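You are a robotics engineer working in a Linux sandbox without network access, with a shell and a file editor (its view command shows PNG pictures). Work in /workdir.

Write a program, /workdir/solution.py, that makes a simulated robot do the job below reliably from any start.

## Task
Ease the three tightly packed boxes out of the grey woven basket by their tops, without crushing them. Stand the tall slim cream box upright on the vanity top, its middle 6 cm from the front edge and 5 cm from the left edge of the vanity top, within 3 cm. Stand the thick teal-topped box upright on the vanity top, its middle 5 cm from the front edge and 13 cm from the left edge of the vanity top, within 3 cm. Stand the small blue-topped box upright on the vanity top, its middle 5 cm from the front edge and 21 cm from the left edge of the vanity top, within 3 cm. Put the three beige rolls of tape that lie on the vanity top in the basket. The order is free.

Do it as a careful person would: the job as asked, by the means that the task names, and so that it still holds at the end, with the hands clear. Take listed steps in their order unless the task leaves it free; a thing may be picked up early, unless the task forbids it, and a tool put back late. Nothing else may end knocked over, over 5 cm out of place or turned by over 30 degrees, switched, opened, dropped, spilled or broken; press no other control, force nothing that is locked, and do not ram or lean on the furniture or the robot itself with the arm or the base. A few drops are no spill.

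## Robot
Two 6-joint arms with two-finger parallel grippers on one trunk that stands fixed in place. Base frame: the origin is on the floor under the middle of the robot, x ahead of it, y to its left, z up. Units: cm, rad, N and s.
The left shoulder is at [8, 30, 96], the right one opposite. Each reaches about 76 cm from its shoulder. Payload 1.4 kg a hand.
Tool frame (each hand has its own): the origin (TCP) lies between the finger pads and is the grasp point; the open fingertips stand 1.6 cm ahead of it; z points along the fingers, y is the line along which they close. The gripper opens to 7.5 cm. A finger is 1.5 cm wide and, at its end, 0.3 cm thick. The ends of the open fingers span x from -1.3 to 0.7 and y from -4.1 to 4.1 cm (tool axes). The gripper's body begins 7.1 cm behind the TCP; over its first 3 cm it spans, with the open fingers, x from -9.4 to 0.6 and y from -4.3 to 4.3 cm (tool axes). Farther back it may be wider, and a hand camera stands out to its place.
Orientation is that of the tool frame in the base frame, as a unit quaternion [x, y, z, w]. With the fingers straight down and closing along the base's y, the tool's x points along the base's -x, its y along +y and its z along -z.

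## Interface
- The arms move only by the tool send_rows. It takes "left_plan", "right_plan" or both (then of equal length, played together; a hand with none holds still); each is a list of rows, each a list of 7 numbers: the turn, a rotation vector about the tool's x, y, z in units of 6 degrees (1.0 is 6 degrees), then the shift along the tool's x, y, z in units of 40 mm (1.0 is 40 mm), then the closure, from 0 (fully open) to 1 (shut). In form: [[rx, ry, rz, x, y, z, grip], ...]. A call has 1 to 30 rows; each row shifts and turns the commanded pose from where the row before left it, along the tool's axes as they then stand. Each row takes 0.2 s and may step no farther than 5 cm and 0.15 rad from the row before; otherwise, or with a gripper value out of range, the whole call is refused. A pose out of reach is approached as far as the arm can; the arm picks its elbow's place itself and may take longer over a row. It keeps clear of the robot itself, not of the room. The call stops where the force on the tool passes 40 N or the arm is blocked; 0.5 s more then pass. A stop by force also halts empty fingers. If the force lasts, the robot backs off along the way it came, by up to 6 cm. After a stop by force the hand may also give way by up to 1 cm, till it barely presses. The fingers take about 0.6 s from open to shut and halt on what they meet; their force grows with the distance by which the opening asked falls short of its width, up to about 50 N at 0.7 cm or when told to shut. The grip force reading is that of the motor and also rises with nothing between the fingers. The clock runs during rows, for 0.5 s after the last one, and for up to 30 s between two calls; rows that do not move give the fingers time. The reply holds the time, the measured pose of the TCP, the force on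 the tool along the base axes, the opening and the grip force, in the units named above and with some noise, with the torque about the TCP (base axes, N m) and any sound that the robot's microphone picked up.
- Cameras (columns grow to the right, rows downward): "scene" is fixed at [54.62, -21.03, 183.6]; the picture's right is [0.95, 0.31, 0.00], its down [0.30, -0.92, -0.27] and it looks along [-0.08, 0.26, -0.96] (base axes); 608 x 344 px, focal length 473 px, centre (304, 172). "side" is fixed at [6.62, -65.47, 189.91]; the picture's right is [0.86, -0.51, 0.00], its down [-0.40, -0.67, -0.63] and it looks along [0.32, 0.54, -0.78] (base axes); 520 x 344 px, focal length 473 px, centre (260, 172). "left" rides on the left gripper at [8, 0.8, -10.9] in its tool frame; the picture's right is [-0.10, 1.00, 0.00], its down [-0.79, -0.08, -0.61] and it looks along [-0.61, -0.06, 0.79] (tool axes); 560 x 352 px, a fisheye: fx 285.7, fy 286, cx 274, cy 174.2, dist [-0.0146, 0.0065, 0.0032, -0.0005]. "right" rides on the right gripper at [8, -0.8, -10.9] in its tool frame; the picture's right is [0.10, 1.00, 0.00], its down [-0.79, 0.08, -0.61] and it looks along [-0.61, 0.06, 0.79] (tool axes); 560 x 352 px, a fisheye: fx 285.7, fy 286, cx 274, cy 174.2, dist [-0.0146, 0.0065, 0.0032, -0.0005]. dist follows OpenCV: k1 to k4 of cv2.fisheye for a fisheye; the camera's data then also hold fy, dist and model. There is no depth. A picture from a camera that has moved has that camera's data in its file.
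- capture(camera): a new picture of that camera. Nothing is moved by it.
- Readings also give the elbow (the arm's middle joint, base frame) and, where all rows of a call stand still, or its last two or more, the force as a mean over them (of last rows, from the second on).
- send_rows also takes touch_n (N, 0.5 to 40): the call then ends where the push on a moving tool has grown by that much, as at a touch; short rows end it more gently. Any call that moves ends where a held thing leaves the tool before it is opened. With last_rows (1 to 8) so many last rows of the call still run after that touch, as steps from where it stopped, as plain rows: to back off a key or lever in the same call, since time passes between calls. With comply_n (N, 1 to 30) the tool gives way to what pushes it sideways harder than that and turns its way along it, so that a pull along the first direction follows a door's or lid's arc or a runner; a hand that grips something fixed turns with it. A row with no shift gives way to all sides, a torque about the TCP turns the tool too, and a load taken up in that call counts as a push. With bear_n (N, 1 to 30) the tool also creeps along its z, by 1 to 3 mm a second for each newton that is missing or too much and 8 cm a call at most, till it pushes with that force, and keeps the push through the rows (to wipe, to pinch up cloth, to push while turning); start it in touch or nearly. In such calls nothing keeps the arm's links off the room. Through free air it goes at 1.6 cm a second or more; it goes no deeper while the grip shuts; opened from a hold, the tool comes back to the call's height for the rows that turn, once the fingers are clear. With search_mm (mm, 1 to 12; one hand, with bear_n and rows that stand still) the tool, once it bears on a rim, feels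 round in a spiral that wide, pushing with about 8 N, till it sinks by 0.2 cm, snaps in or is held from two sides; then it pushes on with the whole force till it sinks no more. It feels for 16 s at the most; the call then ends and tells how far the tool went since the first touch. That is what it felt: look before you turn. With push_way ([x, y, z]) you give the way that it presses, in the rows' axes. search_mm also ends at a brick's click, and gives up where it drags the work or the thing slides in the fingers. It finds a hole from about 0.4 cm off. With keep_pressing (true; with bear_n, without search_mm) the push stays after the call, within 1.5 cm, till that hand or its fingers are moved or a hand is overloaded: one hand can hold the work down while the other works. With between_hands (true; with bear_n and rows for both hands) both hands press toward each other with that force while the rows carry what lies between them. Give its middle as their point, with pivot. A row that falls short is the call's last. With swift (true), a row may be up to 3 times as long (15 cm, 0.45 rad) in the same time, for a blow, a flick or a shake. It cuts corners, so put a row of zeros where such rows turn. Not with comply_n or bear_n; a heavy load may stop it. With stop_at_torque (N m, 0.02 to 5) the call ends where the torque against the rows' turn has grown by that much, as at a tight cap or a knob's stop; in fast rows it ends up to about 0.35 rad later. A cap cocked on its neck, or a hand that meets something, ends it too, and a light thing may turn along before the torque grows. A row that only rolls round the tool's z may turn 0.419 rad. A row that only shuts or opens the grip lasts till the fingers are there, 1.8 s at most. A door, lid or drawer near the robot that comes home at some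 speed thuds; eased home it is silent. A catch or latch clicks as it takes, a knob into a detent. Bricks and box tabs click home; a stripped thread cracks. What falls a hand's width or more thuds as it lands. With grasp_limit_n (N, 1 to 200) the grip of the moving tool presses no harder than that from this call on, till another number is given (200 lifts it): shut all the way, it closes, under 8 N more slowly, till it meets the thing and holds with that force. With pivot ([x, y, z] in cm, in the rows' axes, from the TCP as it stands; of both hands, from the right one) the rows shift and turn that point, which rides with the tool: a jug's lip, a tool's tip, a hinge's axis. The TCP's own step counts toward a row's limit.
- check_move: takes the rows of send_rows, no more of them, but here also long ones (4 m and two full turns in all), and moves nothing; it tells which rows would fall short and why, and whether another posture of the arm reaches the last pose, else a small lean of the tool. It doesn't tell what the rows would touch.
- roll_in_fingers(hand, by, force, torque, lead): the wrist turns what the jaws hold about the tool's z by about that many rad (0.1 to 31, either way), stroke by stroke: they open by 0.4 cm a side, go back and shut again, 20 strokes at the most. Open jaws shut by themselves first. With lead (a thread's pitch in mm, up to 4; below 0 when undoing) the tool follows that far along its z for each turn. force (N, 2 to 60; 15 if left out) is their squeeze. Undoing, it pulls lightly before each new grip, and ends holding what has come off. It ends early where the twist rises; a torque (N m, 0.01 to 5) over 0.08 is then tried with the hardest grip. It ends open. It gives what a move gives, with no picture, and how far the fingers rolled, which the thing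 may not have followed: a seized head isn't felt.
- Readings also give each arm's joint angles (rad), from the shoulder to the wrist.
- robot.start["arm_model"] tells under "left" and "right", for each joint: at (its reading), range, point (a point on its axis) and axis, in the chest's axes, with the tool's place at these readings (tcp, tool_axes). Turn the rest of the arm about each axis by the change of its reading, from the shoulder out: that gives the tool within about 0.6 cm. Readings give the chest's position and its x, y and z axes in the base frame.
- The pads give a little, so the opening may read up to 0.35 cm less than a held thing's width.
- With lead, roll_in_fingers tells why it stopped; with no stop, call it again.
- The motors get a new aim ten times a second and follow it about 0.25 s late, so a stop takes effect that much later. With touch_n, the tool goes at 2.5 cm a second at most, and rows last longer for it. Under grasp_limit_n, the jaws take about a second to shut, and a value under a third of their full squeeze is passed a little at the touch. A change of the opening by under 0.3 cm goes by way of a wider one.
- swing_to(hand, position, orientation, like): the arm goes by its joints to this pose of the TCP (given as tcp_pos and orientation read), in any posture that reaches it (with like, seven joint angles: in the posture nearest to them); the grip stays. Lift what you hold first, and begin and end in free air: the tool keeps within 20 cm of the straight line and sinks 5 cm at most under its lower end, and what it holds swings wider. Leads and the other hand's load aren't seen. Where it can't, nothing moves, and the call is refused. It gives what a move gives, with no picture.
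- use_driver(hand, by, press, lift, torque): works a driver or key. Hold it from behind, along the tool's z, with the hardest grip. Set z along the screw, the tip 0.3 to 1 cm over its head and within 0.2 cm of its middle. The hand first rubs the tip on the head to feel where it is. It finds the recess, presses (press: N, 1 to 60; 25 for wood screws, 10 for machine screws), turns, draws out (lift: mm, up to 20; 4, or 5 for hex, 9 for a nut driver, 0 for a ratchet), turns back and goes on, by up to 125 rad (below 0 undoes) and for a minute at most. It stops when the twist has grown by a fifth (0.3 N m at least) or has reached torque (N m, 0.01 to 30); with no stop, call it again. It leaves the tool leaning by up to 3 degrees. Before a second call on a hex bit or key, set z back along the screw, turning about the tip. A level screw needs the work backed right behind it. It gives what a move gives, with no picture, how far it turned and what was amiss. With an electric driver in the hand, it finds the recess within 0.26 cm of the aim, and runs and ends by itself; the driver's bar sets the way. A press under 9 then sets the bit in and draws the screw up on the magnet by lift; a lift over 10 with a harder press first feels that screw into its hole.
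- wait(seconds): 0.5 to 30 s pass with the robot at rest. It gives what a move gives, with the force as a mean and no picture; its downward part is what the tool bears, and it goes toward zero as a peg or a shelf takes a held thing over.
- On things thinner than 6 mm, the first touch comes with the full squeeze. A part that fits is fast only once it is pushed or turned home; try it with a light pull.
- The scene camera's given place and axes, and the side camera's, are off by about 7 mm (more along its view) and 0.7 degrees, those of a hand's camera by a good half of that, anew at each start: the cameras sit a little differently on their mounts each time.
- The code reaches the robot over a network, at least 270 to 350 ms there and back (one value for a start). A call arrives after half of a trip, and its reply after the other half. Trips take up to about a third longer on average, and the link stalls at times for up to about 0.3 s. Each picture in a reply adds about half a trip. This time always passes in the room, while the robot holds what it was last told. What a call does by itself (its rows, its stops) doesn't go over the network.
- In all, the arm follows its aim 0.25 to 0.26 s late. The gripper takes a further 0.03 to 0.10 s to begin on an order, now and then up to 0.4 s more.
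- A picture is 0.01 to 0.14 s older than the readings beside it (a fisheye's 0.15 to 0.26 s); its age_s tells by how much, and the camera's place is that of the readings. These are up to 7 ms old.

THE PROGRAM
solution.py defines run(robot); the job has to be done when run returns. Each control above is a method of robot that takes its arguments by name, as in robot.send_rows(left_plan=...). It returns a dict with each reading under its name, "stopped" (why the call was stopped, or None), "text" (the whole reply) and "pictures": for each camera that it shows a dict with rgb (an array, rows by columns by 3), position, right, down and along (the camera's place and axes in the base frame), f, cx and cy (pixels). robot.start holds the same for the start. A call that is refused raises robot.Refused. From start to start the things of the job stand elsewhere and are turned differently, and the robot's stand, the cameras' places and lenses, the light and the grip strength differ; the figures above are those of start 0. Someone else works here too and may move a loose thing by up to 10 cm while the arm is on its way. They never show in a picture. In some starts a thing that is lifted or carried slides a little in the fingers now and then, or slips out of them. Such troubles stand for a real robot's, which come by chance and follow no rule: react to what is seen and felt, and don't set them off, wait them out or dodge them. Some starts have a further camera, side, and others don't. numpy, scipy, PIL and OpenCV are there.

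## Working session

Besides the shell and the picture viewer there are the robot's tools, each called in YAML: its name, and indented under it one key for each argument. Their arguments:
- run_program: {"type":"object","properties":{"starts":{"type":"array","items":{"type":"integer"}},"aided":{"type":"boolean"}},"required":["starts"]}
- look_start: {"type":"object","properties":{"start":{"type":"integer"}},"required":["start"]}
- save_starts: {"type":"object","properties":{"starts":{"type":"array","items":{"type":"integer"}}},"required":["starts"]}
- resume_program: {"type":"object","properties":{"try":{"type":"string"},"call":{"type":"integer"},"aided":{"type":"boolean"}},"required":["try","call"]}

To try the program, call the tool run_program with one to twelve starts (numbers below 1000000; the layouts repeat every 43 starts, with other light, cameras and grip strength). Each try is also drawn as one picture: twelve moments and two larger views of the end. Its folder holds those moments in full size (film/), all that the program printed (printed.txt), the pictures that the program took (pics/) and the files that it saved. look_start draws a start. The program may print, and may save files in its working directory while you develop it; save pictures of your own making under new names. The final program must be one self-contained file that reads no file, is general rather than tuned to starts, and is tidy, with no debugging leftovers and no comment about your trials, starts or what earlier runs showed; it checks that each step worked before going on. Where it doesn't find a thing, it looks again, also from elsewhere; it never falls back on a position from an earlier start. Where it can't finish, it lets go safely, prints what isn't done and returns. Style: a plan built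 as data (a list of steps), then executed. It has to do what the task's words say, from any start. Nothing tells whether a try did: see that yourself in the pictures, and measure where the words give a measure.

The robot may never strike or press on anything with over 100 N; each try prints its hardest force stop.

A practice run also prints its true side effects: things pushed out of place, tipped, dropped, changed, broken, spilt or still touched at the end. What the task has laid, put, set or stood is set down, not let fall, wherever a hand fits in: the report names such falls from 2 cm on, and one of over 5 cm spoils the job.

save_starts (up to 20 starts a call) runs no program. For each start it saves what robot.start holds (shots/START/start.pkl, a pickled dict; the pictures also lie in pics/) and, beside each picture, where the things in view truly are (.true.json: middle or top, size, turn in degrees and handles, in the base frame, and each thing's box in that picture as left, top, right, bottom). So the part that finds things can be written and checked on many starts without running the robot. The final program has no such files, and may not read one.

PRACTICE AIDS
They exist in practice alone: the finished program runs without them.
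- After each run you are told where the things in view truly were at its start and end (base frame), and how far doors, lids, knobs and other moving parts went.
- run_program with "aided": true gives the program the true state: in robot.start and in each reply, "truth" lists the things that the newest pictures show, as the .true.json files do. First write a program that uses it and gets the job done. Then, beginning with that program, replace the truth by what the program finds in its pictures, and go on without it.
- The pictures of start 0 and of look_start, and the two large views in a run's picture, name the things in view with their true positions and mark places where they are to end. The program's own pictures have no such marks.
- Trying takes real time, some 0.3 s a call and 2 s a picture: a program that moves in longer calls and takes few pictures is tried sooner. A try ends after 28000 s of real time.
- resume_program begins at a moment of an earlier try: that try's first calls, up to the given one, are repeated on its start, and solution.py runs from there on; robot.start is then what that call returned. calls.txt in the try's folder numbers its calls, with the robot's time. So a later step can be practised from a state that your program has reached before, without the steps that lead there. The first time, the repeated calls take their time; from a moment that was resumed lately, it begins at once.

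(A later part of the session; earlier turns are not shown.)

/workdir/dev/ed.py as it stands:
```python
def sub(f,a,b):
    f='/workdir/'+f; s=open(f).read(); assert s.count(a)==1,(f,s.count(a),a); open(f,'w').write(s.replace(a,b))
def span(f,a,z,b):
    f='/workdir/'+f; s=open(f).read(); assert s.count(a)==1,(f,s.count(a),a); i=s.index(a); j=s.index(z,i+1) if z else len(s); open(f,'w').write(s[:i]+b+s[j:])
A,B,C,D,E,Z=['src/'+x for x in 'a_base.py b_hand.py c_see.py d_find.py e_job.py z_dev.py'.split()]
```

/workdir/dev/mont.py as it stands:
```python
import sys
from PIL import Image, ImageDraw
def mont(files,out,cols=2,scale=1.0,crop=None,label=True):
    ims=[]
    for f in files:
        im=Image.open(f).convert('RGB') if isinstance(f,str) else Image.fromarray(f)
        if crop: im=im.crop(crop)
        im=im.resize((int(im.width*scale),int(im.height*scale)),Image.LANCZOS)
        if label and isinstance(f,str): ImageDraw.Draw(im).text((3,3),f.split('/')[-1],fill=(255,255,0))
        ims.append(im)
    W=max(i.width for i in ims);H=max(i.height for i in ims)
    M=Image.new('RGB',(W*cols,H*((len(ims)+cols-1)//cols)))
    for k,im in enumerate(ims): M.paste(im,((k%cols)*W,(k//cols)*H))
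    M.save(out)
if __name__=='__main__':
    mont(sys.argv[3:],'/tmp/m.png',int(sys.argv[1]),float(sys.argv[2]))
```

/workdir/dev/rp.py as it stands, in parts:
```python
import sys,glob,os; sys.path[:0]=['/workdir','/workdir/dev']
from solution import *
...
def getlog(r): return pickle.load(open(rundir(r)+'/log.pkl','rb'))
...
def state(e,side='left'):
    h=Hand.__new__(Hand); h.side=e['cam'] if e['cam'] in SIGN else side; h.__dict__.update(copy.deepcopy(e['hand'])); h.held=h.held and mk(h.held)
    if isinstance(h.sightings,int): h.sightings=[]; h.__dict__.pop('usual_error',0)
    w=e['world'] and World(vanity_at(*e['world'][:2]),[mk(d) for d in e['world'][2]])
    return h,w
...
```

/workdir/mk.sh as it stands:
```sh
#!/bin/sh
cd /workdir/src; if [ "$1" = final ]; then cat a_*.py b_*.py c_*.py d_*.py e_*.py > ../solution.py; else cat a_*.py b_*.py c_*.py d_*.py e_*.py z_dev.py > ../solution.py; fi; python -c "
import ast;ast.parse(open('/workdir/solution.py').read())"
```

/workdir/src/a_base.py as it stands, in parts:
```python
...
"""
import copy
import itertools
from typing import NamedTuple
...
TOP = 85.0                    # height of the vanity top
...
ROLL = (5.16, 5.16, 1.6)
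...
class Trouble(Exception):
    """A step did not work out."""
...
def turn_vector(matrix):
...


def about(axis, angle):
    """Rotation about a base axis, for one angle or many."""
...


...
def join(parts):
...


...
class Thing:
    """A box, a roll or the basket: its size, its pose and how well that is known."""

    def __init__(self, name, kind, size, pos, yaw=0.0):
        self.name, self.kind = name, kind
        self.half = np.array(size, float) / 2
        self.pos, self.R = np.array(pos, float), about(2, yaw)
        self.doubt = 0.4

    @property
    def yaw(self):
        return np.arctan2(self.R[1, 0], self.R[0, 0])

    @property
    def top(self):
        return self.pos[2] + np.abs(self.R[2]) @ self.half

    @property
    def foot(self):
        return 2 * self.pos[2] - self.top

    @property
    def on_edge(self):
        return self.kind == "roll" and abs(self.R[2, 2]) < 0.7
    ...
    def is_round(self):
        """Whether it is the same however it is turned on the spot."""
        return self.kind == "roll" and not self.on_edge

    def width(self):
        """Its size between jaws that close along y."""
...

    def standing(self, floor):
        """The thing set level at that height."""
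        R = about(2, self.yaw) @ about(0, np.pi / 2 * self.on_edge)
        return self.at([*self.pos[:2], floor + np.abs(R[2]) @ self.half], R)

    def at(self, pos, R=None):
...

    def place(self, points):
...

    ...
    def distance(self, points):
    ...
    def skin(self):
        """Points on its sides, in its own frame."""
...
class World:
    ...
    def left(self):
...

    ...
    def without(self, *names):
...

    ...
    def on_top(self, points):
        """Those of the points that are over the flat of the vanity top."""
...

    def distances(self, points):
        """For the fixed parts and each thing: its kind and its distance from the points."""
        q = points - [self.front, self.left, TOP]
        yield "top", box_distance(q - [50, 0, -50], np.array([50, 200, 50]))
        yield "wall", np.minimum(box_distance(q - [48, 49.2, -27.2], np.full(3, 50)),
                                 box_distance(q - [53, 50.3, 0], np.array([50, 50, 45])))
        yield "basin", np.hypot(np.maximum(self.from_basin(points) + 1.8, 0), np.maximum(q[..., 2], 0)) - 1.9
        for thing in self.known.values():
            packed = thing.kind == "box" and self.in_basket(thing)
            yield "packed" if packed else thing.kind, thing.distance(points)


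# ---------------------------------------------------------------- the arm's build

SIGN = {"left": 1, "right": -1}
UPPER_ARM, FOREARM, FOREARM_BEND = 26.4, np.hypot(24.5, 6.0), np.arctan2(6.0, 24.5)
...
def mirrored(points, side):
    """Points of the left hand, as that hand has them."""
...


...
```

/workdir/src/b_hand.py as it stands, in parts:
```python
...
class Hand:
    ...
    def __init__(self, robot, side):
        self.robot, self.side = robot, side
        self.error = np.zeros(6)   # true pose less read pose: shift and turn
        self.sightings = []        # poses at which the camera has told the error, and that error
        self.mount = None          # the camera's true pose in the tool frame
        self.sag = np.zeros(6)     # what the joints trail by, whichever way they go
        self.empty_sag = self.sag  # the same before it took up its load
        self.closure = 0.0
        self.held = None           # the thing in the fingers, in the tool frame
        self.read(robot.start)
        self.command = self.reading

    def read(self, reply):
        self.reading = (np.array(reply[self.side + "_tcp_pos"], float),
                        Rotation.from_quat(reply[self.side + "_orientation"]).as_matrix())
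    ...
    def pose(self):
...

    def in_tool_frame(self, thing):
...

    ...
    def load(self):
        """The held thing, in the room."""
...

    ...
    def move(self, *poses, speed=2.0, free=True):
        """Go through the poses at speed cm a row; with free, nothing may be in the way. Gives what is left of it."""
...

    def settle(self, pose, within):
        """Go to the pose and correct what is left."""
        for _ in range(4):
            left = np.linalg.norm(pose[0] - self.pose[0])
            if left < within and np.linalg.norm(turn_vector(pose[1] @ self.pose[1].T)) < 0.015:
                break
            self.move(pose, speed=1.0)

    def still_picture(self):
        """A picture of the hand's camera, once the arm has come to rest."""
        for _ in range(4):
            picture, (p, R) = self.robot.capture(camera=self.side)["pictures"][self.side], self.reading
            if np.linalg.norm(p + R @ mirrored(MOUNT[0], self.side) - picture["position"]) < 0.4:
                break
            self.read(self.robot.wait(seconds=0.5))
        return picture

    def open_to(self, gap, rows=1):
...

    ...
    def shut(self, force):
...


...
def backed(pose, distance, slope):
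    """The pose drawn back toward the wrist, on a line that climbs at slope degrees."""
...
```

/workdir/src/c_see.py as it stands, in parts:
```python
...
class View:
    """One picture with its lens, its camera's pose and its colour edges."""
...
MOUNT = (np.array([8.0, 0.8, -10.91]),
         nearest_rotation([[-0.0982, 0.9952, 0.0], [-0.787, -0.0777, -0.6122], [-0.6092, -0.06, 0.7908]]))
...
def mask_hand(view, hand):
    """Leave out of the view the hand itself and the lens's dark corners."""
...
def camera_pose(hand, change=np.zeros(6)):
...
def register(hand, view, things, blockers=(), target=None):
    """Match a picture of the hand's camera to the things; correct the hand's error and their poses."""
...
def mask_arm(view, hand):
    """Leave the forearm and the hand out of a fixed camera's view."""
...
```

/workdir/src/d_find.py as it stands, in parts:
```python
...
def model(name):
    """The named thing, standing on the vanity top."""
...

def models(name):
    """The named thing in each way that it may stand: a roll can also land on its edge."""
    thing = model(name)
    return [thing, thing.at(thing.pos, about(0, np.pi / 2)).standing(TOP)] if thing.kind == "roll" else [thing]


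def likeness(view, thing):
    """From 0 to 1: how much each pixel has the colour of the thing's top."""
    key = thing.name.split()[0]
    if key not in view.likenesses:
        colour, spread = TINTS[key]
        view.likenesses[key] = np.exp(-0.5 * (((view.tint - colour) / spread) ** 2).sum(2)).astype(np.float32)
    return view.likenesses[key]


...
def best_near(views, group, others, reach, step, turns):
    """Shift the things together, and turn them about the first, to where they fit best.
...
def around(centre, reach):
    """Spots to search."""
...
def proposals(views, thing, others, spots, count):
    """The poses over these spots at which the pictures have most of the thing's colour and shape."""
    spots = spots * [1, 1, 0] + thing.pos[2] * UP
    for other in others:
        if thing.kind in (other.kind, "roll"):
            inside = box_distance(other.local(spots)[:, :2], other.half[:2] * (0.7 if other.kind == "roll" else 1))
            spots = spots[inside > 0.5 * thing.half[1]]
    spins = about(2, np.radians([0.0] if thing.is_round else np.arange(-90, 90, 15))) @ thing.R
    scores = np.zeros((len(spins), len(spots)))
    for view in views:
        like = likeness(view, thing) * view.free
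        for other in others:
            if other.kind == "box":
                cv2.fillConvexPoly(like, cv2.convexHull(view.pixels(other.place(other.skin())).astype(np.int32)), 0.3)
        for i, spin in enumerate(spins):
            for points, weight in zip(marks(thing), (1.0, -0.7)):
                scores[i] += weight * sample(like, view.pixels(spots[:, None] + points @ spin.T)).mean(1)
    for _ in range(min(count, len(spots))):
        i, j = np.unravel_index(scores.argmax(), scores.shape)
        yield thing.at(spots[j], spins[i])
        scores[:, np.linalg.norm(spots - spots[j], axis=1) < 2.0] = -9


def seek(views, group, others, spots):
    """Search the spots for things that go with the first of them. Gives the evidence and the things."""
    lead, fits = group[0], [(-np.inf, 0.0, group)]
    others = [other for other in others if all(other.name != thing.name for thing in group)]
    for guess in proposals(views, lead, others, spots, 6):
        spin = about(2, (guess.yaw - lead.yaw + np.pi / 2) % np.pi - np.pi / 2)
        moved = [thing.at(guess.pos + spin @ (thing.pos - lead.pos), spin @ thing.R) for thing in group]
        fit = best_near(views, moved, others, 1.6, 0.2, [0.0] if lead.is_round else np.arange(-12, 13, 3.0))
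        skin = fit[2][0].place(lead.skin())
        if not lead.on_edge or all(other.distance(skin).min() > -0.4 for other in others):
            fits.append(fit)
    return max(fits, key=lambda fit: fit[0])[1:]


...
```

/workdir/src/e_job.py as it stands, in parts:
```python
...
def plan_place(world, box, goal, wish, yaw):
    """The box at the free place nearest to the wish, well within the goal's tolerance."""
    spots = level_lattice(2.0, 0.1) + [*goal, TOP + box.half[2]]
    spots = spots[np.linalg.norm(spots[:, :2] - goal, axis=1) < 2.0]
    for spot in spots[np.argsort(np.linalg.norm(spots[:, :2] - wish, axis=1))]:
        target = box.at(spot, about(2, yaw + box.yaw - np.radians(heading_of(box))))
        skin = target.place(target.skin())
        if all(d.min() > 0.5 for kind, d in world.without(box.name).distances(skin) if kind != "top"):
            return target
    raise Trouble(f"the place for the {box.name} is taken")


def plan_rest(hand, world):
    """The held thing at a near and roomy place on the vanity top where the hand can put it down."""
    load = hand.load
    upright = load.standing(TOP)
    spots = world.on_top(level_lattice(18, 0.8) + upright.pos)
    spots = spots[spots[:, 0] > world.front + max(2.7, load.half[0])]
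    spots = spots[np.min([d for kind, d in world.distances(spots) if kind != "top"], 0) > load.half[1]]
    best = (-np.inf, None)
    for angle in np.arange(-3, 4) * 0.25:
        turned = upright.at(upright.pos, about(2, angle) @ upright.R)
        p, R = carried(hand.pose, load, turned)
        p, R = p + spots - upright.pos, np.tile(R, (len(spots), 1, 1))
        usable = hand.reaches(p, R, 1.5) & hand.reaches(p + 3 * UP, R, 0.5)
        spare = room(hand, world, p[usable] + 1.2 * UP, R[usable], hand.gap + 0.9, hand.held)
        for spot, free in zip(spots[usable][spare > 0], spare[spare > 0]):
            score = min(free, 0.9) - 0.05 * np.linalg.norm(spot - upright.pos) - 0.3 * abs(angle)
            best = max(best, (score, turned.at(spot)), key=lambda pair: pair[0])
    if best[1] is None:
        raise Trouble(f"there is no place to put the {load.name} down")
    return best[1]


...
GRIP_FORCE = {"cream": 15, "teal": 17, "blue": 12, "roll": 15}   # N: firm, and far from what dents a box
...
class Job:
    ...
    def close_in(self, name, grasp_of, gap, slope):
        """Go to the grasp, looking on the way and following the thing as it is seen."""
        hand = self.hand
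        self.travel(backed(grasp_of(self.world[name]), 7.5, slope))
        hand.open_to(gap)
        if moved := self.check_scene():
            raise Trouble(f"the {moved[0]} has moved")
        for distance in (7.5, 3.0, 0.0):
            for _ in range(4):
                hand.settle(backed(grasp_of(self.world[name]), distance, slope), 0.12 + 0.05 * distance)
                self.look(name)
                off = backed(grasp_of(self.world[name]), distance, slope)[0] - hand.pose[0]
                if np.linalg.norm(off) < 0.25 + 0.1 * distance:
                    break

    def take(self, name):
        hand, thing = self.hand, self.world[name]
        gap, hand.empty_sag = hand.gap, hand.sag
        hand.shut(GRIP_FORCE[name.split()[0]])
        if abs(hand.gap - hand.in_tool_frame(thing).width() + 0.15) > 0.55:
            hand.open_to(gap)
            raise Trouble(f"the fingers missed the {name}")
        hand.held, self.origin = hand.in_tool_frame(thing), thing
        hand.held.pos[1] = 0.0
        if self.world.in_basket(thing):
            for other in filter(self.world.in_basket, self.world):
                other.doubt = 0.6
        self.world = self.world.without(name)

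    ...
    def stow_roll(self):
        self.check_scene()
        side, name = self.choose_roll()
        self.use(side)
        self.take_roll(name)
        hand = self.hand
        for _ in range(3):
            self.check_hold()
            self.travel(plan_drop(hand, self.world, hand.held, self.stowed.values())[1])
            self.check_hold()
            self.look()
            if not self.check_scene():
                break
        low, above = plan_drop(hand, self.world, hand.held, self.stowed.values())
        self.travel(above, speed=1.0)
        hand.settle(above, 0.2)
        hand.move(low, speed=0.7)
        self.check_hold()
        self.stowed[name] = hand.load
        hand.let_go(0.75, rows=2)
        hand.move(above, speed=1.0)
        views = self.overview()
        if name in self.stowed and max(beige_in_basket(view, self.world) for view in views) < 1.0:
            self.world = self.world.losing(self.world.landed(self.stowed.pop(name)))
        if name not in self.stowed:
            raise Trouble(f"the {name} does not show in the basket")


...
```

```bash
cd /workdir && cat > /tmp/e14.py <<'E'
import sys; sys.path.insert(0,'/workdir/dev')
from ed import *
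# --- at-rest check by the camera's place as the start picture gives it
sub(B,'''        self.command = self.reading

    def read(self, reply):''','''        self.command = self.reading
        self.eye = (robot.start["pictures"][side]["position"] - self.reading[0]) @ self.reading[1]   # as it is read

    def read(self, reply):''')
sub(B,'p + R @ mirrored(MOUNT[0], self.side) - picture["position"]','p + R @ self.eye - picture["position"]')
# --- a hand that is held up stops pushing
span(B,'    def settle(self, pose, within):','    def still_picture','''    def settle(self, pose, within):
        """Go to the pose and correct what is left. Gives False, and stops pushing, if something holds the hand up."""
        sag, lefts = self.sag, []
        for _ in range(4):
            p, R = self.pose
            if np.linalg.norm((pose[0] - p) / within) < 1 and np.linalg.norm(turn_vector(pose[1] @ R.T)) < 0.015:
                break
            lefts.append(self.move(pose, speed=1.0))
            if len(lefts) >= 3 and np.ptp(lefts[-3:], axis=0).max() < 0.08:
                self.sag = sag
                self.move(self.pose, free=False)
                return False
        return True

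''')
sub(E,'''                hand.settle(backed(grasp_of(self.world[name]), distance, slope), 0.12 + 0.05 * distance)
''','''                free = hand.settle(backed(grasp_of(self.world[name]), distance, slope), 0.12 + 0.05 * distance)
''')
sub(E,'if np.linalg.norm(off) < 0.25 + 0.1 * distance:','if np.linalg.norm(off) < (0.25 if free else 0.65) + 0.1 * distance:')
sub(E,'hand.settle(above, 0.2)','hand.settle(above, (0.2, 0.2, 0.8))')
# --- a stop while gripping
sub(A,'import copy\n','import contextlib\nimport copy\n')
sub(E,'''        gap, hand.empty_sag = hand.gap, hand.sag
        hand.shut(GRIP_FORCE[name.split()[0]])
        if abs(hand.gap - hand.in_tool_frame(thing).width() + 0.15) > 0.55:
            hand.open_to(gap)
            raise Trouble(f"the fingers missed the {name}")
        hand.held, self.origin = hand.in_tool_frame(thing), thing
''','''        held, gap, hand.empty_sag = hand.in_tool_frame(thing), hand.gap, hand.sag
        with contextlib.suppress(Trouble):   # after a stop too, the opening tells whether the fingers have it
            hand.shut(GRIP_FORCE[name.split()[0]])
        if abs(hand.gap - held.width() + 0.15) > 0.55:
            hand.open_to(gap)
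            raise Trouble(f"the fingers missed the {name}")
        hand.held, self.origin = held, thing
''')
# --- rolls that have landed askew
sub(A,'''        return self.kind == "roll" and not self.on_edge
''','''        return self.kind == "roll" and abs(self.R[2, 2]) > 0.99
''')
sub(A,'''    def standing(self, floor):
        """The thing set level at that height."""
        R = about(2, self.yaw) @ about(0, np.pi / 2 * self.on_edge)
        return self.at([*self.pos[:2], floor + np.abs(R[2]) @ self.half], R)
''','''    def resting(self, floor, R):
        """The thing turned that way, its foot at that height."""
        return self.at([*self.pos[:2], floor + np.abs(R[2]) @ self.half], R)

    def standing(self, floor):
        """The thing set level at that height."""
        return self.resting(floor, about(2, self.yaw) @ about(0, np.pi / 2 * self.on_edge))
''')
sub(A,'''            yield "packed" if packed else thing.kind, thing.distance(points)
''','''            yield "packed" if packed else thing.kind, thing.distance(points)

    def clearance(self, points):
        """The points' distance from all that stands on the vanity top or beside it."""
        return np.min([distance for kind, distance in self.distances(points) if kind != "top"], 0)
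''')
sub(E,'''        skin = target.place(target.skin())
        if all(d.min() > 0.5 for kind, d in world.without(box.name).distances(skin) if kind != "top"):
''','''        if world.without(box.name).clearance(target.place(target.skin())).min() > 0.5:
''')
sub(E,'spots[np.min([d for kind, d in world.distances(spots) if kind != "top"], 0) > load.half[1]]','spots[world.clearance(spots) > load.half[1]]')
span(D,'def models(name):','def likeness','''def fallen_rolls(name):
    """The other ways that a roll may come to rest: on its edge, on top of another roll, or leaning on something."""
    roll = model(name)
    leans = [about(2, side) @ about(0, tilt) for side in (0, np.pi) for tilt in np.radians([20, 30, 40, 55, 72])]
    return [roll.resting(TOP, about(0, np.pi / 2)), roll.standing(roll.top), *(roll.resting(TOP, R) for R in leans)]


''')
sub(D,'''        if thing.kind in (other.kind, "roll"):
''','''        if thing.kind in (other.kind, "roll") and other.top > thing.foot + 0.3:
''')
sub(D,'''        if not lead.on_edge or all(other.distance(skin).min() > -0.4 for other in others):
''','''        if not lead.is_askew or all(other.distance(skin).min() > -0.5 for other in others):
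''')
sub(A,'''    @property
    def is_round(self):''','''    @property
    def is_askew(self):
        """Whether it is a roll that does not lie flat on the vanity top."""
        return self.kind == "roll" and self.top > TOP + 1.3 * ROLL[2]

    @property
    def is_round(self):''')
E
python /tmp/e14.py && ./mk.sh && cat > /tmp/t75.py <<'E'
import sys; sys.path[:0]=['/workdir','/workdir/dev']
from rp import *
def views_at(Lg,k):
    h,w=state(Lg[k]); v=View(Lg[k]['pic']); mask_hand(v,h); v.pose=camera_pose(h); register(h,v,[*w],[w.vanity]); vs=[v]
    for e in Lg[k+1:k+3]:
        if e['cam'] in SIGN or (len(vs)==2 and e['cam']=='scene'): break
        f=View(e['pic']); f.pose=e['cams'][e['cam']]; mask_arm(f,h); vs.append(f)
    return h,w,vs
def table(vs,w,name,near):
    out=[]
    for g in [model(name),*fallen_rolls(name)]:
        t0=time.process_time(); spots=w.on_top(around(near,34)); spots[:,2]=g.pos[2]
        if g.is_askew and abs(g.R[2,2])>0.1: spots=spots[w.clearance(spots)<g.half[0]]
        sc,(t,)=seek(vs,[g],w,spots); out.append((sc,t,time.process_time()-t0))
    return out
def show(out): return ' '.join(f'{sc:.2f}' for sc,t,_ in out)+' best '+str(max(out,key=lambda o:o[0])[1].pos)+' %.0fs'%sum(o[2] for o in out)
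if __name__=='__main__':
    Lg=getlog('038_start1004')
    for k in (202,205,217):
        h,w,vs=views_at(Lg,k)
        for sel in (vs,vs[:2],vs[1:2]): print(k,len(sel),show(table(sel,w,'roll 2',w['basket'].pos)), 'own',[round(best_near(sel,[t],w,0.4,0.2,[0])[1],2) for t in w if t.kind=='roll'])
E
python /tmp/t75.py
```

```text
202 3 0.25 0.00 0.76 0.00 0.00 0.00 0.13 0.15 0.16 0.13 0.11 0.14 0.10 best [65.63 -6.54 87.4 ] 5s own [np.float64(0.42), np.float64(0.79)]
202 2 0.35 0.10 0.75 0.16 0.04 0.00 0.16 0.17 0.16 0.00 0.16 0.15 0.13 best [65.63 -6.54 87.4 ] 3s own [np.float64(0.49), np.float64(0.8)]
202 1 0.14 0.16 0.84 0.00 0.00 0.00 0.17 0.25 0.18 0.00 0.00 0.17 0.15 best [65.63 -6.54 87.4 ] 1s own [np.float64(0.83), np.float64(0.79)]
205 3 0.02 0.03 0.54 0.00 0.02 0.03 0.08 0.12 0.09 0.11 0.11 0.08 0.09 best [65.65 -6.53 87.4 ] 4s own [np.float64(0.33), np.float64(0.19)]
205 2 0.21 0.10 0.56 0.00 0.00 0.05 0.14 0.15 0.12 0.14 0.09 0.12 0.11 best [65.65 -6.53 87.4 ] 3s own [np.float64(0.4), np.float64(0.19)]
205 1 0.16 0.15 0.71 0.04 0.05 0.04 0.16 0.26 0.14 0.05 0.04 0.16 0.13 best [65.65 -6.73 87.4 ] 1s own [np.float64(0.7), np.float64(0.22)]
217 3 0.23 0.00 0.73 0.00 0.00 0.00 0.12 0.14 0.12 0.14 0.10 0.14 0.13 best [65.53 -6.54 87.4 ] 4s own [np.float64(0.41)]
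217 2 0.33 0.04 0.72 0.15 0.00 0.00 0.15 0.15 0.16 0.17 0.11 0.14 0.09 best [65.53 -6.54 87.4 ] 3s own [np.float64(0.46)]
217 1 0.19 0.15 0.84 0.00 0.00 0.00 0.15 0.25 0.00 0.13 0.00 0.17 0.15 best [65.53 -6.54 87.4 ] 1s own [np.float64(0.83)]
```

```bash
cd /workdir && cat > /tmp/t76.py <<'E'
exec(open('/tmp/t75.py').read().split("if __name__")[0])
for r in sys.argv[1:]:
    Lg=getlog(r); n=0
    for k,e in enumerate(Lg[:-1]):
        if e['cam'] in SIGN and e['world'] and e['hand']['held'] is None and e['hand']['gap']>7.3 and Lg[k+1]['cam']=='scene' and e['hand']['reading'][0][2]>100 and k>20:
            h,w,vs=views_at(Lg,k); rolls=[t for t in w if t.kind=='roll']
            if not rolls or n>=2: continue
            n+=1
            print(r,k,len(vs),'none lost',show(table(vs,w,'roll 9',w['basket'].pos)))
            if len(vs)>2: print(r,k,2,'none lost',show(table(vs[:2],w,'roll 9',w['basket'].pos)))
            if n==1: print(r,k,2,'flat lost',show(table(vs[:2],w.without(rolls[0].name),'roll 9',w['basket'].pos)),rolls[0].pos)
E
(python /tmp/t76.py 033_start168 033_start178 033_start184 033_start190 033_start196 030_start171 > /tmp/o1 &  python /tmp/t76.py 033_start202 033_start207 033_start211 038_start1001 038_start1002 030_start153 > /tmp/o2; wait); cat /tmp/o1 /tmp/o2
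```

```text
033_start168 57 3 none lost 0.09 0.19 0.43 0.00 0.00 0.13 0.14 0.03 0.01 0.09 0.11 0.24 0.00 best [52.49  1.69 87.4 ] 4s
033_start168 57 2 none lost 0.11 0.00 0.43 0.00 0.00 0.02 0.00 0.00 0.00 0.00 0.00 0.00 0.00 best [59.29  1.89 87.4 ] 3s
033_start168 57 2 flat lost 0.69 0.13 0.43 0.04 0.11 0.02 0.00 0.21 0.18 0.20 0.25 0.00 0.00 best [54.09  1.09 85.8 ] 3s [54.11  1.02 85.8 ]
033_start168 69 3 none lost 0.03 0.21 0.37 0.03 0.18 0.33 0.06 0.07 0.05 0.09 0.33 0.24 0.16 best [59.14  1.93 87.4 ] 4s
033_start168 69 2 none lost 0.00 0.00 0.44 0.00 0.02 0.04 0.00 0.00 0.00 0.00 0.00 0.00 0.00 best [59.14  1.93 87.4 ] 3s
033_start178 55 3 none lost 0.09 0.09 0.41 0.03 0.00 0.00 0.03 0.12 0.00 0.00 0.00 0.08 0.13 best [64.35  0.38 87.4 ] 5s
033_start178 55 2 none lost 0.11 0.00 0.46 0.04 0.03 0.07 0.00 0.00 0.04 0.00 0.00 0.00 0.00 best [58.15 -0.22 87.4 ] 3s
033_start178 55 2 flat lost 0.73 0.24 0.45 0.60 0.42 0.14 0.29 0.35 0.42 0.55 0.51 0.00 0.00 best [58.75 -0.22 85.8 ] 3s [58.79 -0.16 85.8 ]
033_start178 67 3 none lost 0.09 0.04 0.42 0.00 0.00 0.00 0.09 0.09 0.00 0.00 0.00 0.08 0.03 best [64.36  0.38 87.4 ] 5s
033_start178 67 2 none lost 0.10 0.00 0.46 0.00 0.00 0.09 0.00 0.00 0.00 0.00 0.00 0.00 0.00 best [63.96  0.78 87.4 ] 3s
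033_start184 57 3 none lost 0.11 0.02 0.39 0.00 0.00 0.00 0.06 0.06 0.00 0.00 0.00 0.06 0.04 best [ 58.44 -15.41  87.4 ] 5s
033_start184 57 2 none lost 0.10 0.06 0.46 0.00 0.00 0.00 0.06 0.06 0.00 0.00 0.00 0.05 0.05 best [64.64 -6.61 87.4 ] 3s
033_start184 57 2 flat lost 0.73 0.11 0.46 0.55 0.12 0.44 0.35 0.13 0.54 0.46 0.42 0.15 0.13 best [65.04 -6.61 85.8 ] 3s [65.03 -6.63 85.8 ]
033_start184 69 3 none lost 0.01 0.08 0.38 0.00 0.00 0.00 0.14 0.16 0.00 0.00 0.00 0.05 0.03 best [64.81 -6.69 87.4 ] 5s
033_start184 69 2 none lost 0.01 0.05 0.46 0.00 0.00 0.00 0.05 0.07 0.00 0.00 0.00 0.05 0.08 best [64.81 -6.69 87.4 ] 3s
033_start190 59 3 none lost 0.08 0.01 0.45 0.00 0.00 0.06 0.07 0.02 0.00 0.00 0.00 0.02 0.02 best [66.01  5.42 87.4 ] 5s
033_start190 59 2 none lost 0.09 0.00 0.43 0.00 0.00 0.02 0.09 0.00 0.00 0.00 0.00 0.00 0.00 best [65.61  5.22 87.4 ] 3s
033_start190 59 2 flat lost 0.70 0.00 0.42 0.54 0.48 0.44 0.28 0.00 0.49 0.42 0.38 0.21 0.20 best [66.21  5.62 85.8 ] 3s [66.1   5.48 85.8 ]
033_start190 71 3 none lost 0.11 0.06 0.45 0.00 0.00 0.09 0.07 0.10 0.00 0.01 0.01 0.02 0.05 best [65.99  5.32 87.4 ] 5s
033_start190 71 2 none lost 0.13 0.00 0.43 0.00 0.00 0.10 0.09 0.00 0.00 0.00 0.00 0.00 0.00 best [65.59  5.32 87.4 ] 3s
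033_start202 56 3 none lost 0.11 0.00 0.45 0.00 0.00 0.00 0.10 0.13 0.00 0.00 0.06 0.05 0.04 best [61.39  2.55 87.4 ] 4s
033_start202 56 2 none lost 0.10 0.00 0.50 0.05 0.04 0.04 0.07 0.07 0.05 0.00 0.04 0.00 0.00 best [61.19  2.75 87.4 ] 3s
033_start202 56 2 flat lost 0.78 0.13 0.50 0.59 0.54 0.48 0.31 0.12 0.51 0.53 0.47 0.26 0.20 best [67.39  3.95 85.8 ] 3s [67.28  3.92 85.8 ]
033_start202 68 3 none lost 0.12 0.11 0.43 0.00 0.00 0.00 0.09 0.07 0.00 0.00 0.00 0.04 0.06 best [67.19  3.58 87.4 ] 4s
033_start202 68 2 none lost 0.10 0.04 0.48 0.00 0.00 0.00 0.07 0.12 0.00 0.00 0.00 0.00 0.00 best [66.99  3.78 87.4 ] 3s
Traceback (most recent call last):
  File "/tmp/t76.py", line 6, in <module>
    h,w,vs=views_at(Lg,k); rolls=[t for t in w if t.kind=='roll']
           ~~~~~~~~^^^^^^
  File "<string>", line 4, in views_at
  File "/workdir/solution.py", line 791, in camera_pose
    return p + R @ hand.mount[0], R @ hand.mount[1]
                   ~~~~~~~~~~^^^
TypeError: 'NoneType' object is not subscriptable
Traceback (most recent call last):
  File "/tmp/t76.py", line 6, in <module>
    h,w,vs=views_at(Lg,k); rolls=[t for t in w if t.kind=='roll']
           ~~~~~~~~^^^^^^
  File "<string>", line 4, in views_at
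  File "/workdir/solution.py", line 791, in camera_pose
    return p + R @ hand.mount[0], R @ hand.mount[1]
                   ~~~~~~~~~~^^^
TypeError: 'NoneType' object is not subscriptable
```

```bash
cd /workdir; ls; cat mk.sh; wc -l src/*; cat src/a_base.py
```

```text
bak
dev
lg
lg2
mk.sh
pics
runs
shots
solution.py
src
start0
summ.py
#!/bin/sh
cd /workdir/src; if [ "$1" = final ]; then cat a_*.py b_*.py c_*.py d_*.py e_*.py > ../solution.py; else cat a_*.py b_*.py c_*.py d_*.py e_*.py z_dev.py > ../solution.py; fi; python -c "
import ast;ast.parse(open('/workdir/solution.py').read())"
  343 src/a_base.py
  227 src/b_hand.py
  415 src/c_see.py
  211 src/d_find.py
  636 src/e_job.py
  142 src/z_dev.py
 1974 total
"""Unpack three boxes from a basket on a vanity top and put three rolls of tape in it.

The fixed cameras give a model of the scene. Before each close move the working hand's own
camera is matched to that model, which tells where the fingers truly are. The left hand stands
the boxes; the rolls are put in by whichever hand gets lower into the basket.
Lengths are in cm and angles in rad, but for the hand's heading and tilt (degrees).
"""
import contextlib
import copy
import itertools
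from typing import NamedTuple

import cv2
import numpy as np
from scipy.spatial.transform import Rotation

TOP = 85.0                    # height of the vanity top
SLAB, NOSE = 3.4, 1.5         # its thickness, and the radius of its rounded front edge
WALL_JOINT = 1.1              # how far the wall's tiles and sealant stand over its left edge
BASIN_MIDDLE = (26.5, -49.7)  # from its front left corner
BASIN_RADII = (23.5, 26.7)
BASKET = (10.8, 12.8, 8.8)    # outer size
BASKET_WALL = 0.4
ROLL = (5.16, 5.16, 1.6)
ROLL_HOLE = 1.21              # radius
BOXES = {"cream": (8.8, 3.0, 18.2), "teal": (9.0, 5.3, 14.8), "blue": (6.2, 2.4, 9.8)}
ROLLS = ("roll 1", "roll 2", "roll 3")
UP = np.array([0.0, 0.0, 1.0])


class Trouble(Exception):
    """A step did not work out."""


# ---------------------------------------------------------------- geometry

def turn(vector):
    return Rotation.from_rotvec(vector).as_matrix()


def turn_vector(matrix):
    return Rotation.from_matrix(matrix).as_rotvec()


def about(axis, angle):
    """Rotation about a base axis, for one angle or many."""
    return turn(np.multiply.outer(angle, np.eye(3)[axis]))


def nearest_rotation(columns):
    u, _, vt = np.linalg.svd(np.array(columns, float).T)
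    return u @ vt


def aim(heading, tilt):
    """Tool orientation with level jaws, the fingers tilted from straight down toward the heading."""
    return about(2, np.radians(heading)) @ about(1, -np.radians(tilt)) @ np.diag([-1.0, 1.0, -1.0])


def patch(a, b, c, d, step):
    """Points on the four-sided face that spans from edge a-b to edge c-d."""
    a, b, c, d = np.array([a, b, c, d], float)
    m = int(max(np.linalg.norm(b - a), np.linalg.norm(d - c)) / step) + 2
    n = int(max(np.linalg.norm(c - a), np.linalg.norm(d - b)) / step) + 2
    return np.linspace(np.linspace(a, b, m), np.linspace(c, d, m), n).reshape(-1, 3)


def segment(a, b, step):
    """Points on a straight edge, and its direction at each."""
    a, b = np.array([a, b], float)
    length = np.linalg.norm(b - a)
    n = max(2, int(length / step))
    return a + ((np.arange(n) + 0.5) / n)[:, None] * (b - a), np.tile((b - a) / length, (n, 1))


def join(parts):
    return tuple(np.concatenate(column) for column in zip(*parts))


def stack(poses):
    return tuple(np.array(part) for part in zip(*poses))


def box_distance(points, half):
    d = np.abs(points) - half
    return np.sqrt((np.maximum(d, 0) ** 2).sum(-1)) + np.minimum(d.max(-1), 0)


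def between(a, b, step=1.0, angle=0.08):
    """Poses on the straight way from pose a to pose b, without a."""
    spin = turn_vector(b[1] @ a[1].T)
    n = int(max(np.linalg.norm(b[0] - a[0]) / step, np.linalg.norm(spin) / angle)) + 1
    s = np.arange(1, n + 1)[:, None] / n
    return a[0] + s * (b[0] - a[0]), turn(s * spin) @ a[1]


def through(poses, step=1.0, angle=0.08):
    return join([between(a, b, step, angle) for a, b in zip(poses, poses[1:])])


def apart(a, b):
    """How unlike two poses are, a turn counting as the way that it takes the wrist."""
    return np.hypot(np.linalg.norm(a[0] - b[0]), 12 * np.linalg.norm(a[1] - b[1]))


def shifted(pose, by):
    return pose[0] + by, pose[1]


class Thing:
    """A box, a roll or the basket: its size, its pose and how well that is known."""

    def __init__(self, name, kind, size, pos, yaw=0.0):
        self.name, self.kind = name, kind
        self.half = np.array(size, float) / 2
        self.pos, self.R = np.array(pos, float), about(2, yaw)
        self.doubt = 0.4

    @property
    def yaw(self):
        return np.arctan2(self.R[1, 0], self.R[0, 0])

    @property
    def top(self):
        return self.pos[2] + np.abs(self.R[2]) @ self.half

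    @property
    def foot(self):
        return 2 * self.pos[2] - self.top

    @property
    def on_edge(self):
        return self.kind == "roll" and abs(self.R[2, 2]) < 0.7

    @property
    def is_askew(self):
        """Whether it is a roll that does not lie flat on the vanity top."""
        return self.kind == "roll" and self.top > TOP + 1.3 * ROLL[2]

    @property
    def is_round(self):
        """Whether it is the same however it is turned on the spot."""
        return self.kind == "roll" and abs(self.R[2, 2]) > 0.99

    def width(self):
        """Its size between jaws that close along y."""
        return 2 * self.half[np.abs(self.R[1]).argmax()]

    def resting(self, floor, R):
        """The thing turned that way, its foot at that height."""
        return self.at([*self.pos[:2], floor + np.abs(R[2]) @ self.half], R)

    def standing(self, floor):
        """The thing set level at that height."""
        return self.resting(floor, about(2, self.yaw) @ about(0, np.pi / 2 * self.on_edge))

    def at(self, pos, R=None):
        other = Thing(self.name, self.kind, 2 * self.half, pos)
        other.R = self.R if R is None else R
        return other

    def place(self, points):
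        return points @ self.R.T + self.pos

    def local(self, points):
        return (points - self.pos) @ self.R

    def distance(self, points):
        q = self.local(points)
        if self.kind == "roll":
            return box_distance(np.stack([np.hypot(q[..., 0], q[..., 1]), q[..., 2]], -1), self.half[1:])
        outside = box_distance(q, self.half)
        if self.kind == "box":
            return outside
        hollow = self.half + [-BASKET_WALL, -BASKET_WALL, 20]
        return np.maximum(outside, -box_distance(q - (20 + BASKET_WALL) * UP, hollow))

    def skin(self):
        """Points on its sides, in its own frame."""
        n = 20 if self.kind == "roll" else 4
        a = (np.arange(n + 1) + 0.5) * 2 * np.pi / n
        ring = np.c_[np.cos(a), np.sin(a), np.ones(n + 1)] * self.half
        if self.kind != "roll":
            ring[:, :2] *= np.sqrt(2)
        flip = np.array([1, 1, -1])
        return np.concatenate([patch(p, q, p * flip, q * flip, 1.5) for p, q in zip(ring, ring[1:])])


def vanity_at(front, left):
    return Thing("vanity", "vanity", (50, 100, SLAB), (front + 25, left - 50, TOP - SLAB / 2))


class World:
    """The vanity top, and the things on it by name. What is lost from sight still counts as being in the way."""

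    def __init__(self, vanity, things, lost=()):
        self.vanity = vanity
        self.things = {thing.name: thing for thing in things}
        self.lost = {thing.name: thing for thing in lost if thing.name not in self.things}
        self.known = {**self.things, **self.lost}

    @property
    def front(self):
        return self.vanity.pos[0] - self.vanity.half[0]

    @property
    def left(self):
        return self.vanity.pos[1] + self.vanity.half[1]

    def __getitem__(self, name):
        if name not in self.things:
            raise Trouble(f"the {name} is not to be seen")
        return self.things[name]

    def __iter__(self):
        return iter(self.things.values())

    def without(self, *names):
        return World(self.vanity, [thing for thing in self if thing.name not in names], self.lost.values())

    def including(self, *things):
        return World(self.vanity, [*self, *things], self.lost.values())

    def losing(self, *things):
        return World(self.vanity, self.without(*(thing.name for thing in things)), [*self.lost.values(), *things])

    def in_basket(self, thing):
        basket = self.known["basket"]
        return bool((np.abs(basket.local(thing.pos)[:2]) < basket.half[:2] - 0.5).all())

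    def landed(self, thing):
        """The thing standing on what is below it."""
        return thing.standing(TOP + BASKET_WALL * self.in_basket(thing))

    def from_basin(self, points):
        """How far points are beyond the basin's rim, seen from above."""
        middle = np.array([self.front, self.left]) + BASIN_MIDDLE
        return (np.linalg.norm((points[..., :2] - middle) / BASIN_RADII, axis=-1) - 1) * np.mean(BASIN_RADII)

    def on_top(self, points):
        """Those of the points that are over the flat of the vanity top."""
        flat = (points[:, 0] > self.front + NOSE) & (points[:, 1] < self.left - WALL_JOINT - 1.5)
        return points[flat & (self.from_basin(points) > 0)]

    def distances(self, points):
        """For the fixed parts and each thing: its kind and its distance from the points."""
        q = points - [self.front, self.left, TOP]
        yield "top", box_distance(q - [50, 0, -50], np.array([50, 200, 50]))
        yield "wall", np.minimum(box_distance(q - [48, 49.2, -27.2], np.full(3, 50)),
                                 box_distance(q - [53, 50.3, 0], np.array([50, 50, 45])))
        yield "basin", np.hypot(np.maximum(self.from_basin(points) + 1.8, 0), np.maximum(q[..., 2], 0)) - 1.9
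        for thing in self.known.values():
            packed = thing.kind == "box" and self.in_basket(thing)
            yield "packed" if packed else thing.kind, thing.distance(points)

    def clearance(self, points):
        """The points' distance from all that stands on the vanity top or beside it."""
        return np.min([distance for kind, distance in self.distances(points) if kind != "top"], 0)


# ---------------------------------------------------------------- the arm's build

SIGN = {"left": 1, "right": -1}
UPPER_ARM, FOREARM, FOREARM_BEND = 26.4, np.hypot(24.5, 6.0), np.arctan2(6.0, 24.5)
WRIST_LINK, WRIST_TO_TCP = 7.4, np.array([4.4, 0.0, 16.63])
WRIST_AXES = np.array([[0, 0, 1.0], [0, 1, 0], [-1, 0, 0]])
LIMITS = np.array([[-2.58, 3.01], [-1.53, 2.05], [0.04, 3.05], [-1.53, 1.53], [0.04, 3.10], [-2.05, 2.05]])
STRETCH = 51.2                # from shoulder to wrist, with the elbow still a little bent
STEADY = 48.5                 # up to this stretch the arm makes small moves well
TIP = np.array([0.72, 0.0, 1.6])   # the fingertips' lower corner in the tool frame
OPEN = 7.5


def shoulder(side):
    return np.array([6.0, 30.0 * SIGN[side], 96.0])


def inverse(side, p, R):
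    """Joint angles for many tool poses, and how far each stretches the arm."""
    sign = SIGN[side]
    wrist = p - R @ WRIST_TO_TCP - shoulder(side)
    swing = np.arctan2(wrist[:, 1], wrist[:, 0])
    local = about(2, -swing) @ R
    yaw = np.arcsin(np.clip(local[:, 1, 2], -1, 1))
    pitch = np.arctan2(-local[:, 2, 2], local[:, 0, 2])
    r = np.hypot(wrist[:, 0], wrist[:, 1]) - 2 - WRIST_LINK * np.cos(pitch)
    h = wrist[:, 2] + WRIST_LINK * np.sin(pitch)
    stretch = np.hypot(r, h)
    bend = np.arccos(np.clip((stretch ** 2 - UPPER_ARM ** 2 - FOREARM ** 2) / (2 * UPPER_ARM * FOREARM), -1, 0.993))
    lean = np.arctan2(r, h) - np.arctan2(FOREARM * np.sin(bend), UPPER_ARM + FOREARM * np.cos(bend))
    elbow = bend + FOREARM_BEND
    rest = (about(1, pitch) @ about(2, yaw) @ WRIST_AXES).transpose(0, 2, 1) @ local
    roll = np.arctan2(rest[:, 1, 0], rest[:, 0, 0])
    q = [-sign * swing, lean, elbow, pitch - lean - elbow + np.pi / 2, np.pi / 2 + sign * yaw, -sign * roll]
    return np.stack(q, 1), stretch


def forward(side, q):
    """Tool poses for many sets of joint angles."""
    sign = SIGN[side]
    fore = q[:, 1] + q[:, 2] - FOREARM_BEND
    pitch = q[:, 1] + q[:, 2] + q[:, 3] - np.pi / 2
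    r = 2 + UPPER_ARM * np.sin(q[:, 1]) + FOREARM * np.sin(fore) + WRIST_LINK * np.cos(pitch)
    h = UPPER_ARM * np.cos(q[:, 1]) + FOREARM * np.cos(fore) - WRIST_LINK * np.sin(pitch)
    swing = -sign * q[:, 0]
    R = (about(2, swing) @ about(1, pitch) @ about(2, sign * (q[:, 4] - np.pi / 2))
         @ WRIST_AXES @ about(2, -sign * q[:, 5]))
    return shoulder(side) + np.c_[r * np.cos(swing), r * np.sin(swing), h] + R @ WRIST_TO_TCP, R


def mirrored(points, side):
    """Points of the left hand, as that hand has them."""
    return points * np.array([1, SIGN[side], 1])


def finger_points():
    """One finger's surface, its pad at y = 0. Sections: z, upper x, thickness below and above."""
    sections = [(1.6, -0.75, 0.3, 0.3), (-1.45, -3.3, 0.62, 0.45), (-5.2, -8.4, 2.3, 2.0), (-6.6, -9.4, 2.3, 2.3)]
    rings = [[(0.72, 0, z), (0.72, low, z), (x, high, z), (x, 0, z)] for z, x, low, high in sections]
    faces = [patch(a[i], a[i - 1], b[i], b[i - 1], 1.3) for a, b in zip(rings, rings[1:]) for i in range(4)]
    return np.unique(np.concatenate(faces).round(2), axis=0)


def body_balls():
    """The gripper's body, motor, wrist and camera as balls: x, y, z and radius."""
    faces = [patch((0.65, -4.3, -7.1), (0.65, 4.3, -7.1), (0.65, -4.3, -10), (0.65, 4.3, -10), 1.5),
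             patch((0.65, -4.3, -7.1), (0.65, 4.3, -7.1), (-9.4, -4.3, -7.1), (-9.4, 4.3, -7.1), 2.2)]
    faces += [patch((0.65, y, -7.1), (-9.4, y, -7.1), (0.65, y, -10), (-9.4, y, -10), 1.7) for y in (-4.3, 4.3)]
    plate = np.concatenate(faces)
    return np.concatenate([np.c_[plate, np.zeros(len(plate))],
                           [[-4.4, 0, z, 3.4] for z in (-12, -14.5, -17, -20)],
                           [[x, 0.4, -12.5, 1.0] for x in np.arange(-1, 8, 1.2)],
                           [[8.7, 0.8, -11.9, 1.7]]])


FINGER, BODY = finger_points(), body_balls()


def hand_balls(side, gap):
    finger = FINGER + [0, gap / 2, 0]
    fingers = np.r_[finger, finger * [1, -1, 1]]
    return np.r_[np.c_[fingers, np.zeros(len(fingers))], BODY * [1, SIGN[side], 1, 1]]
```

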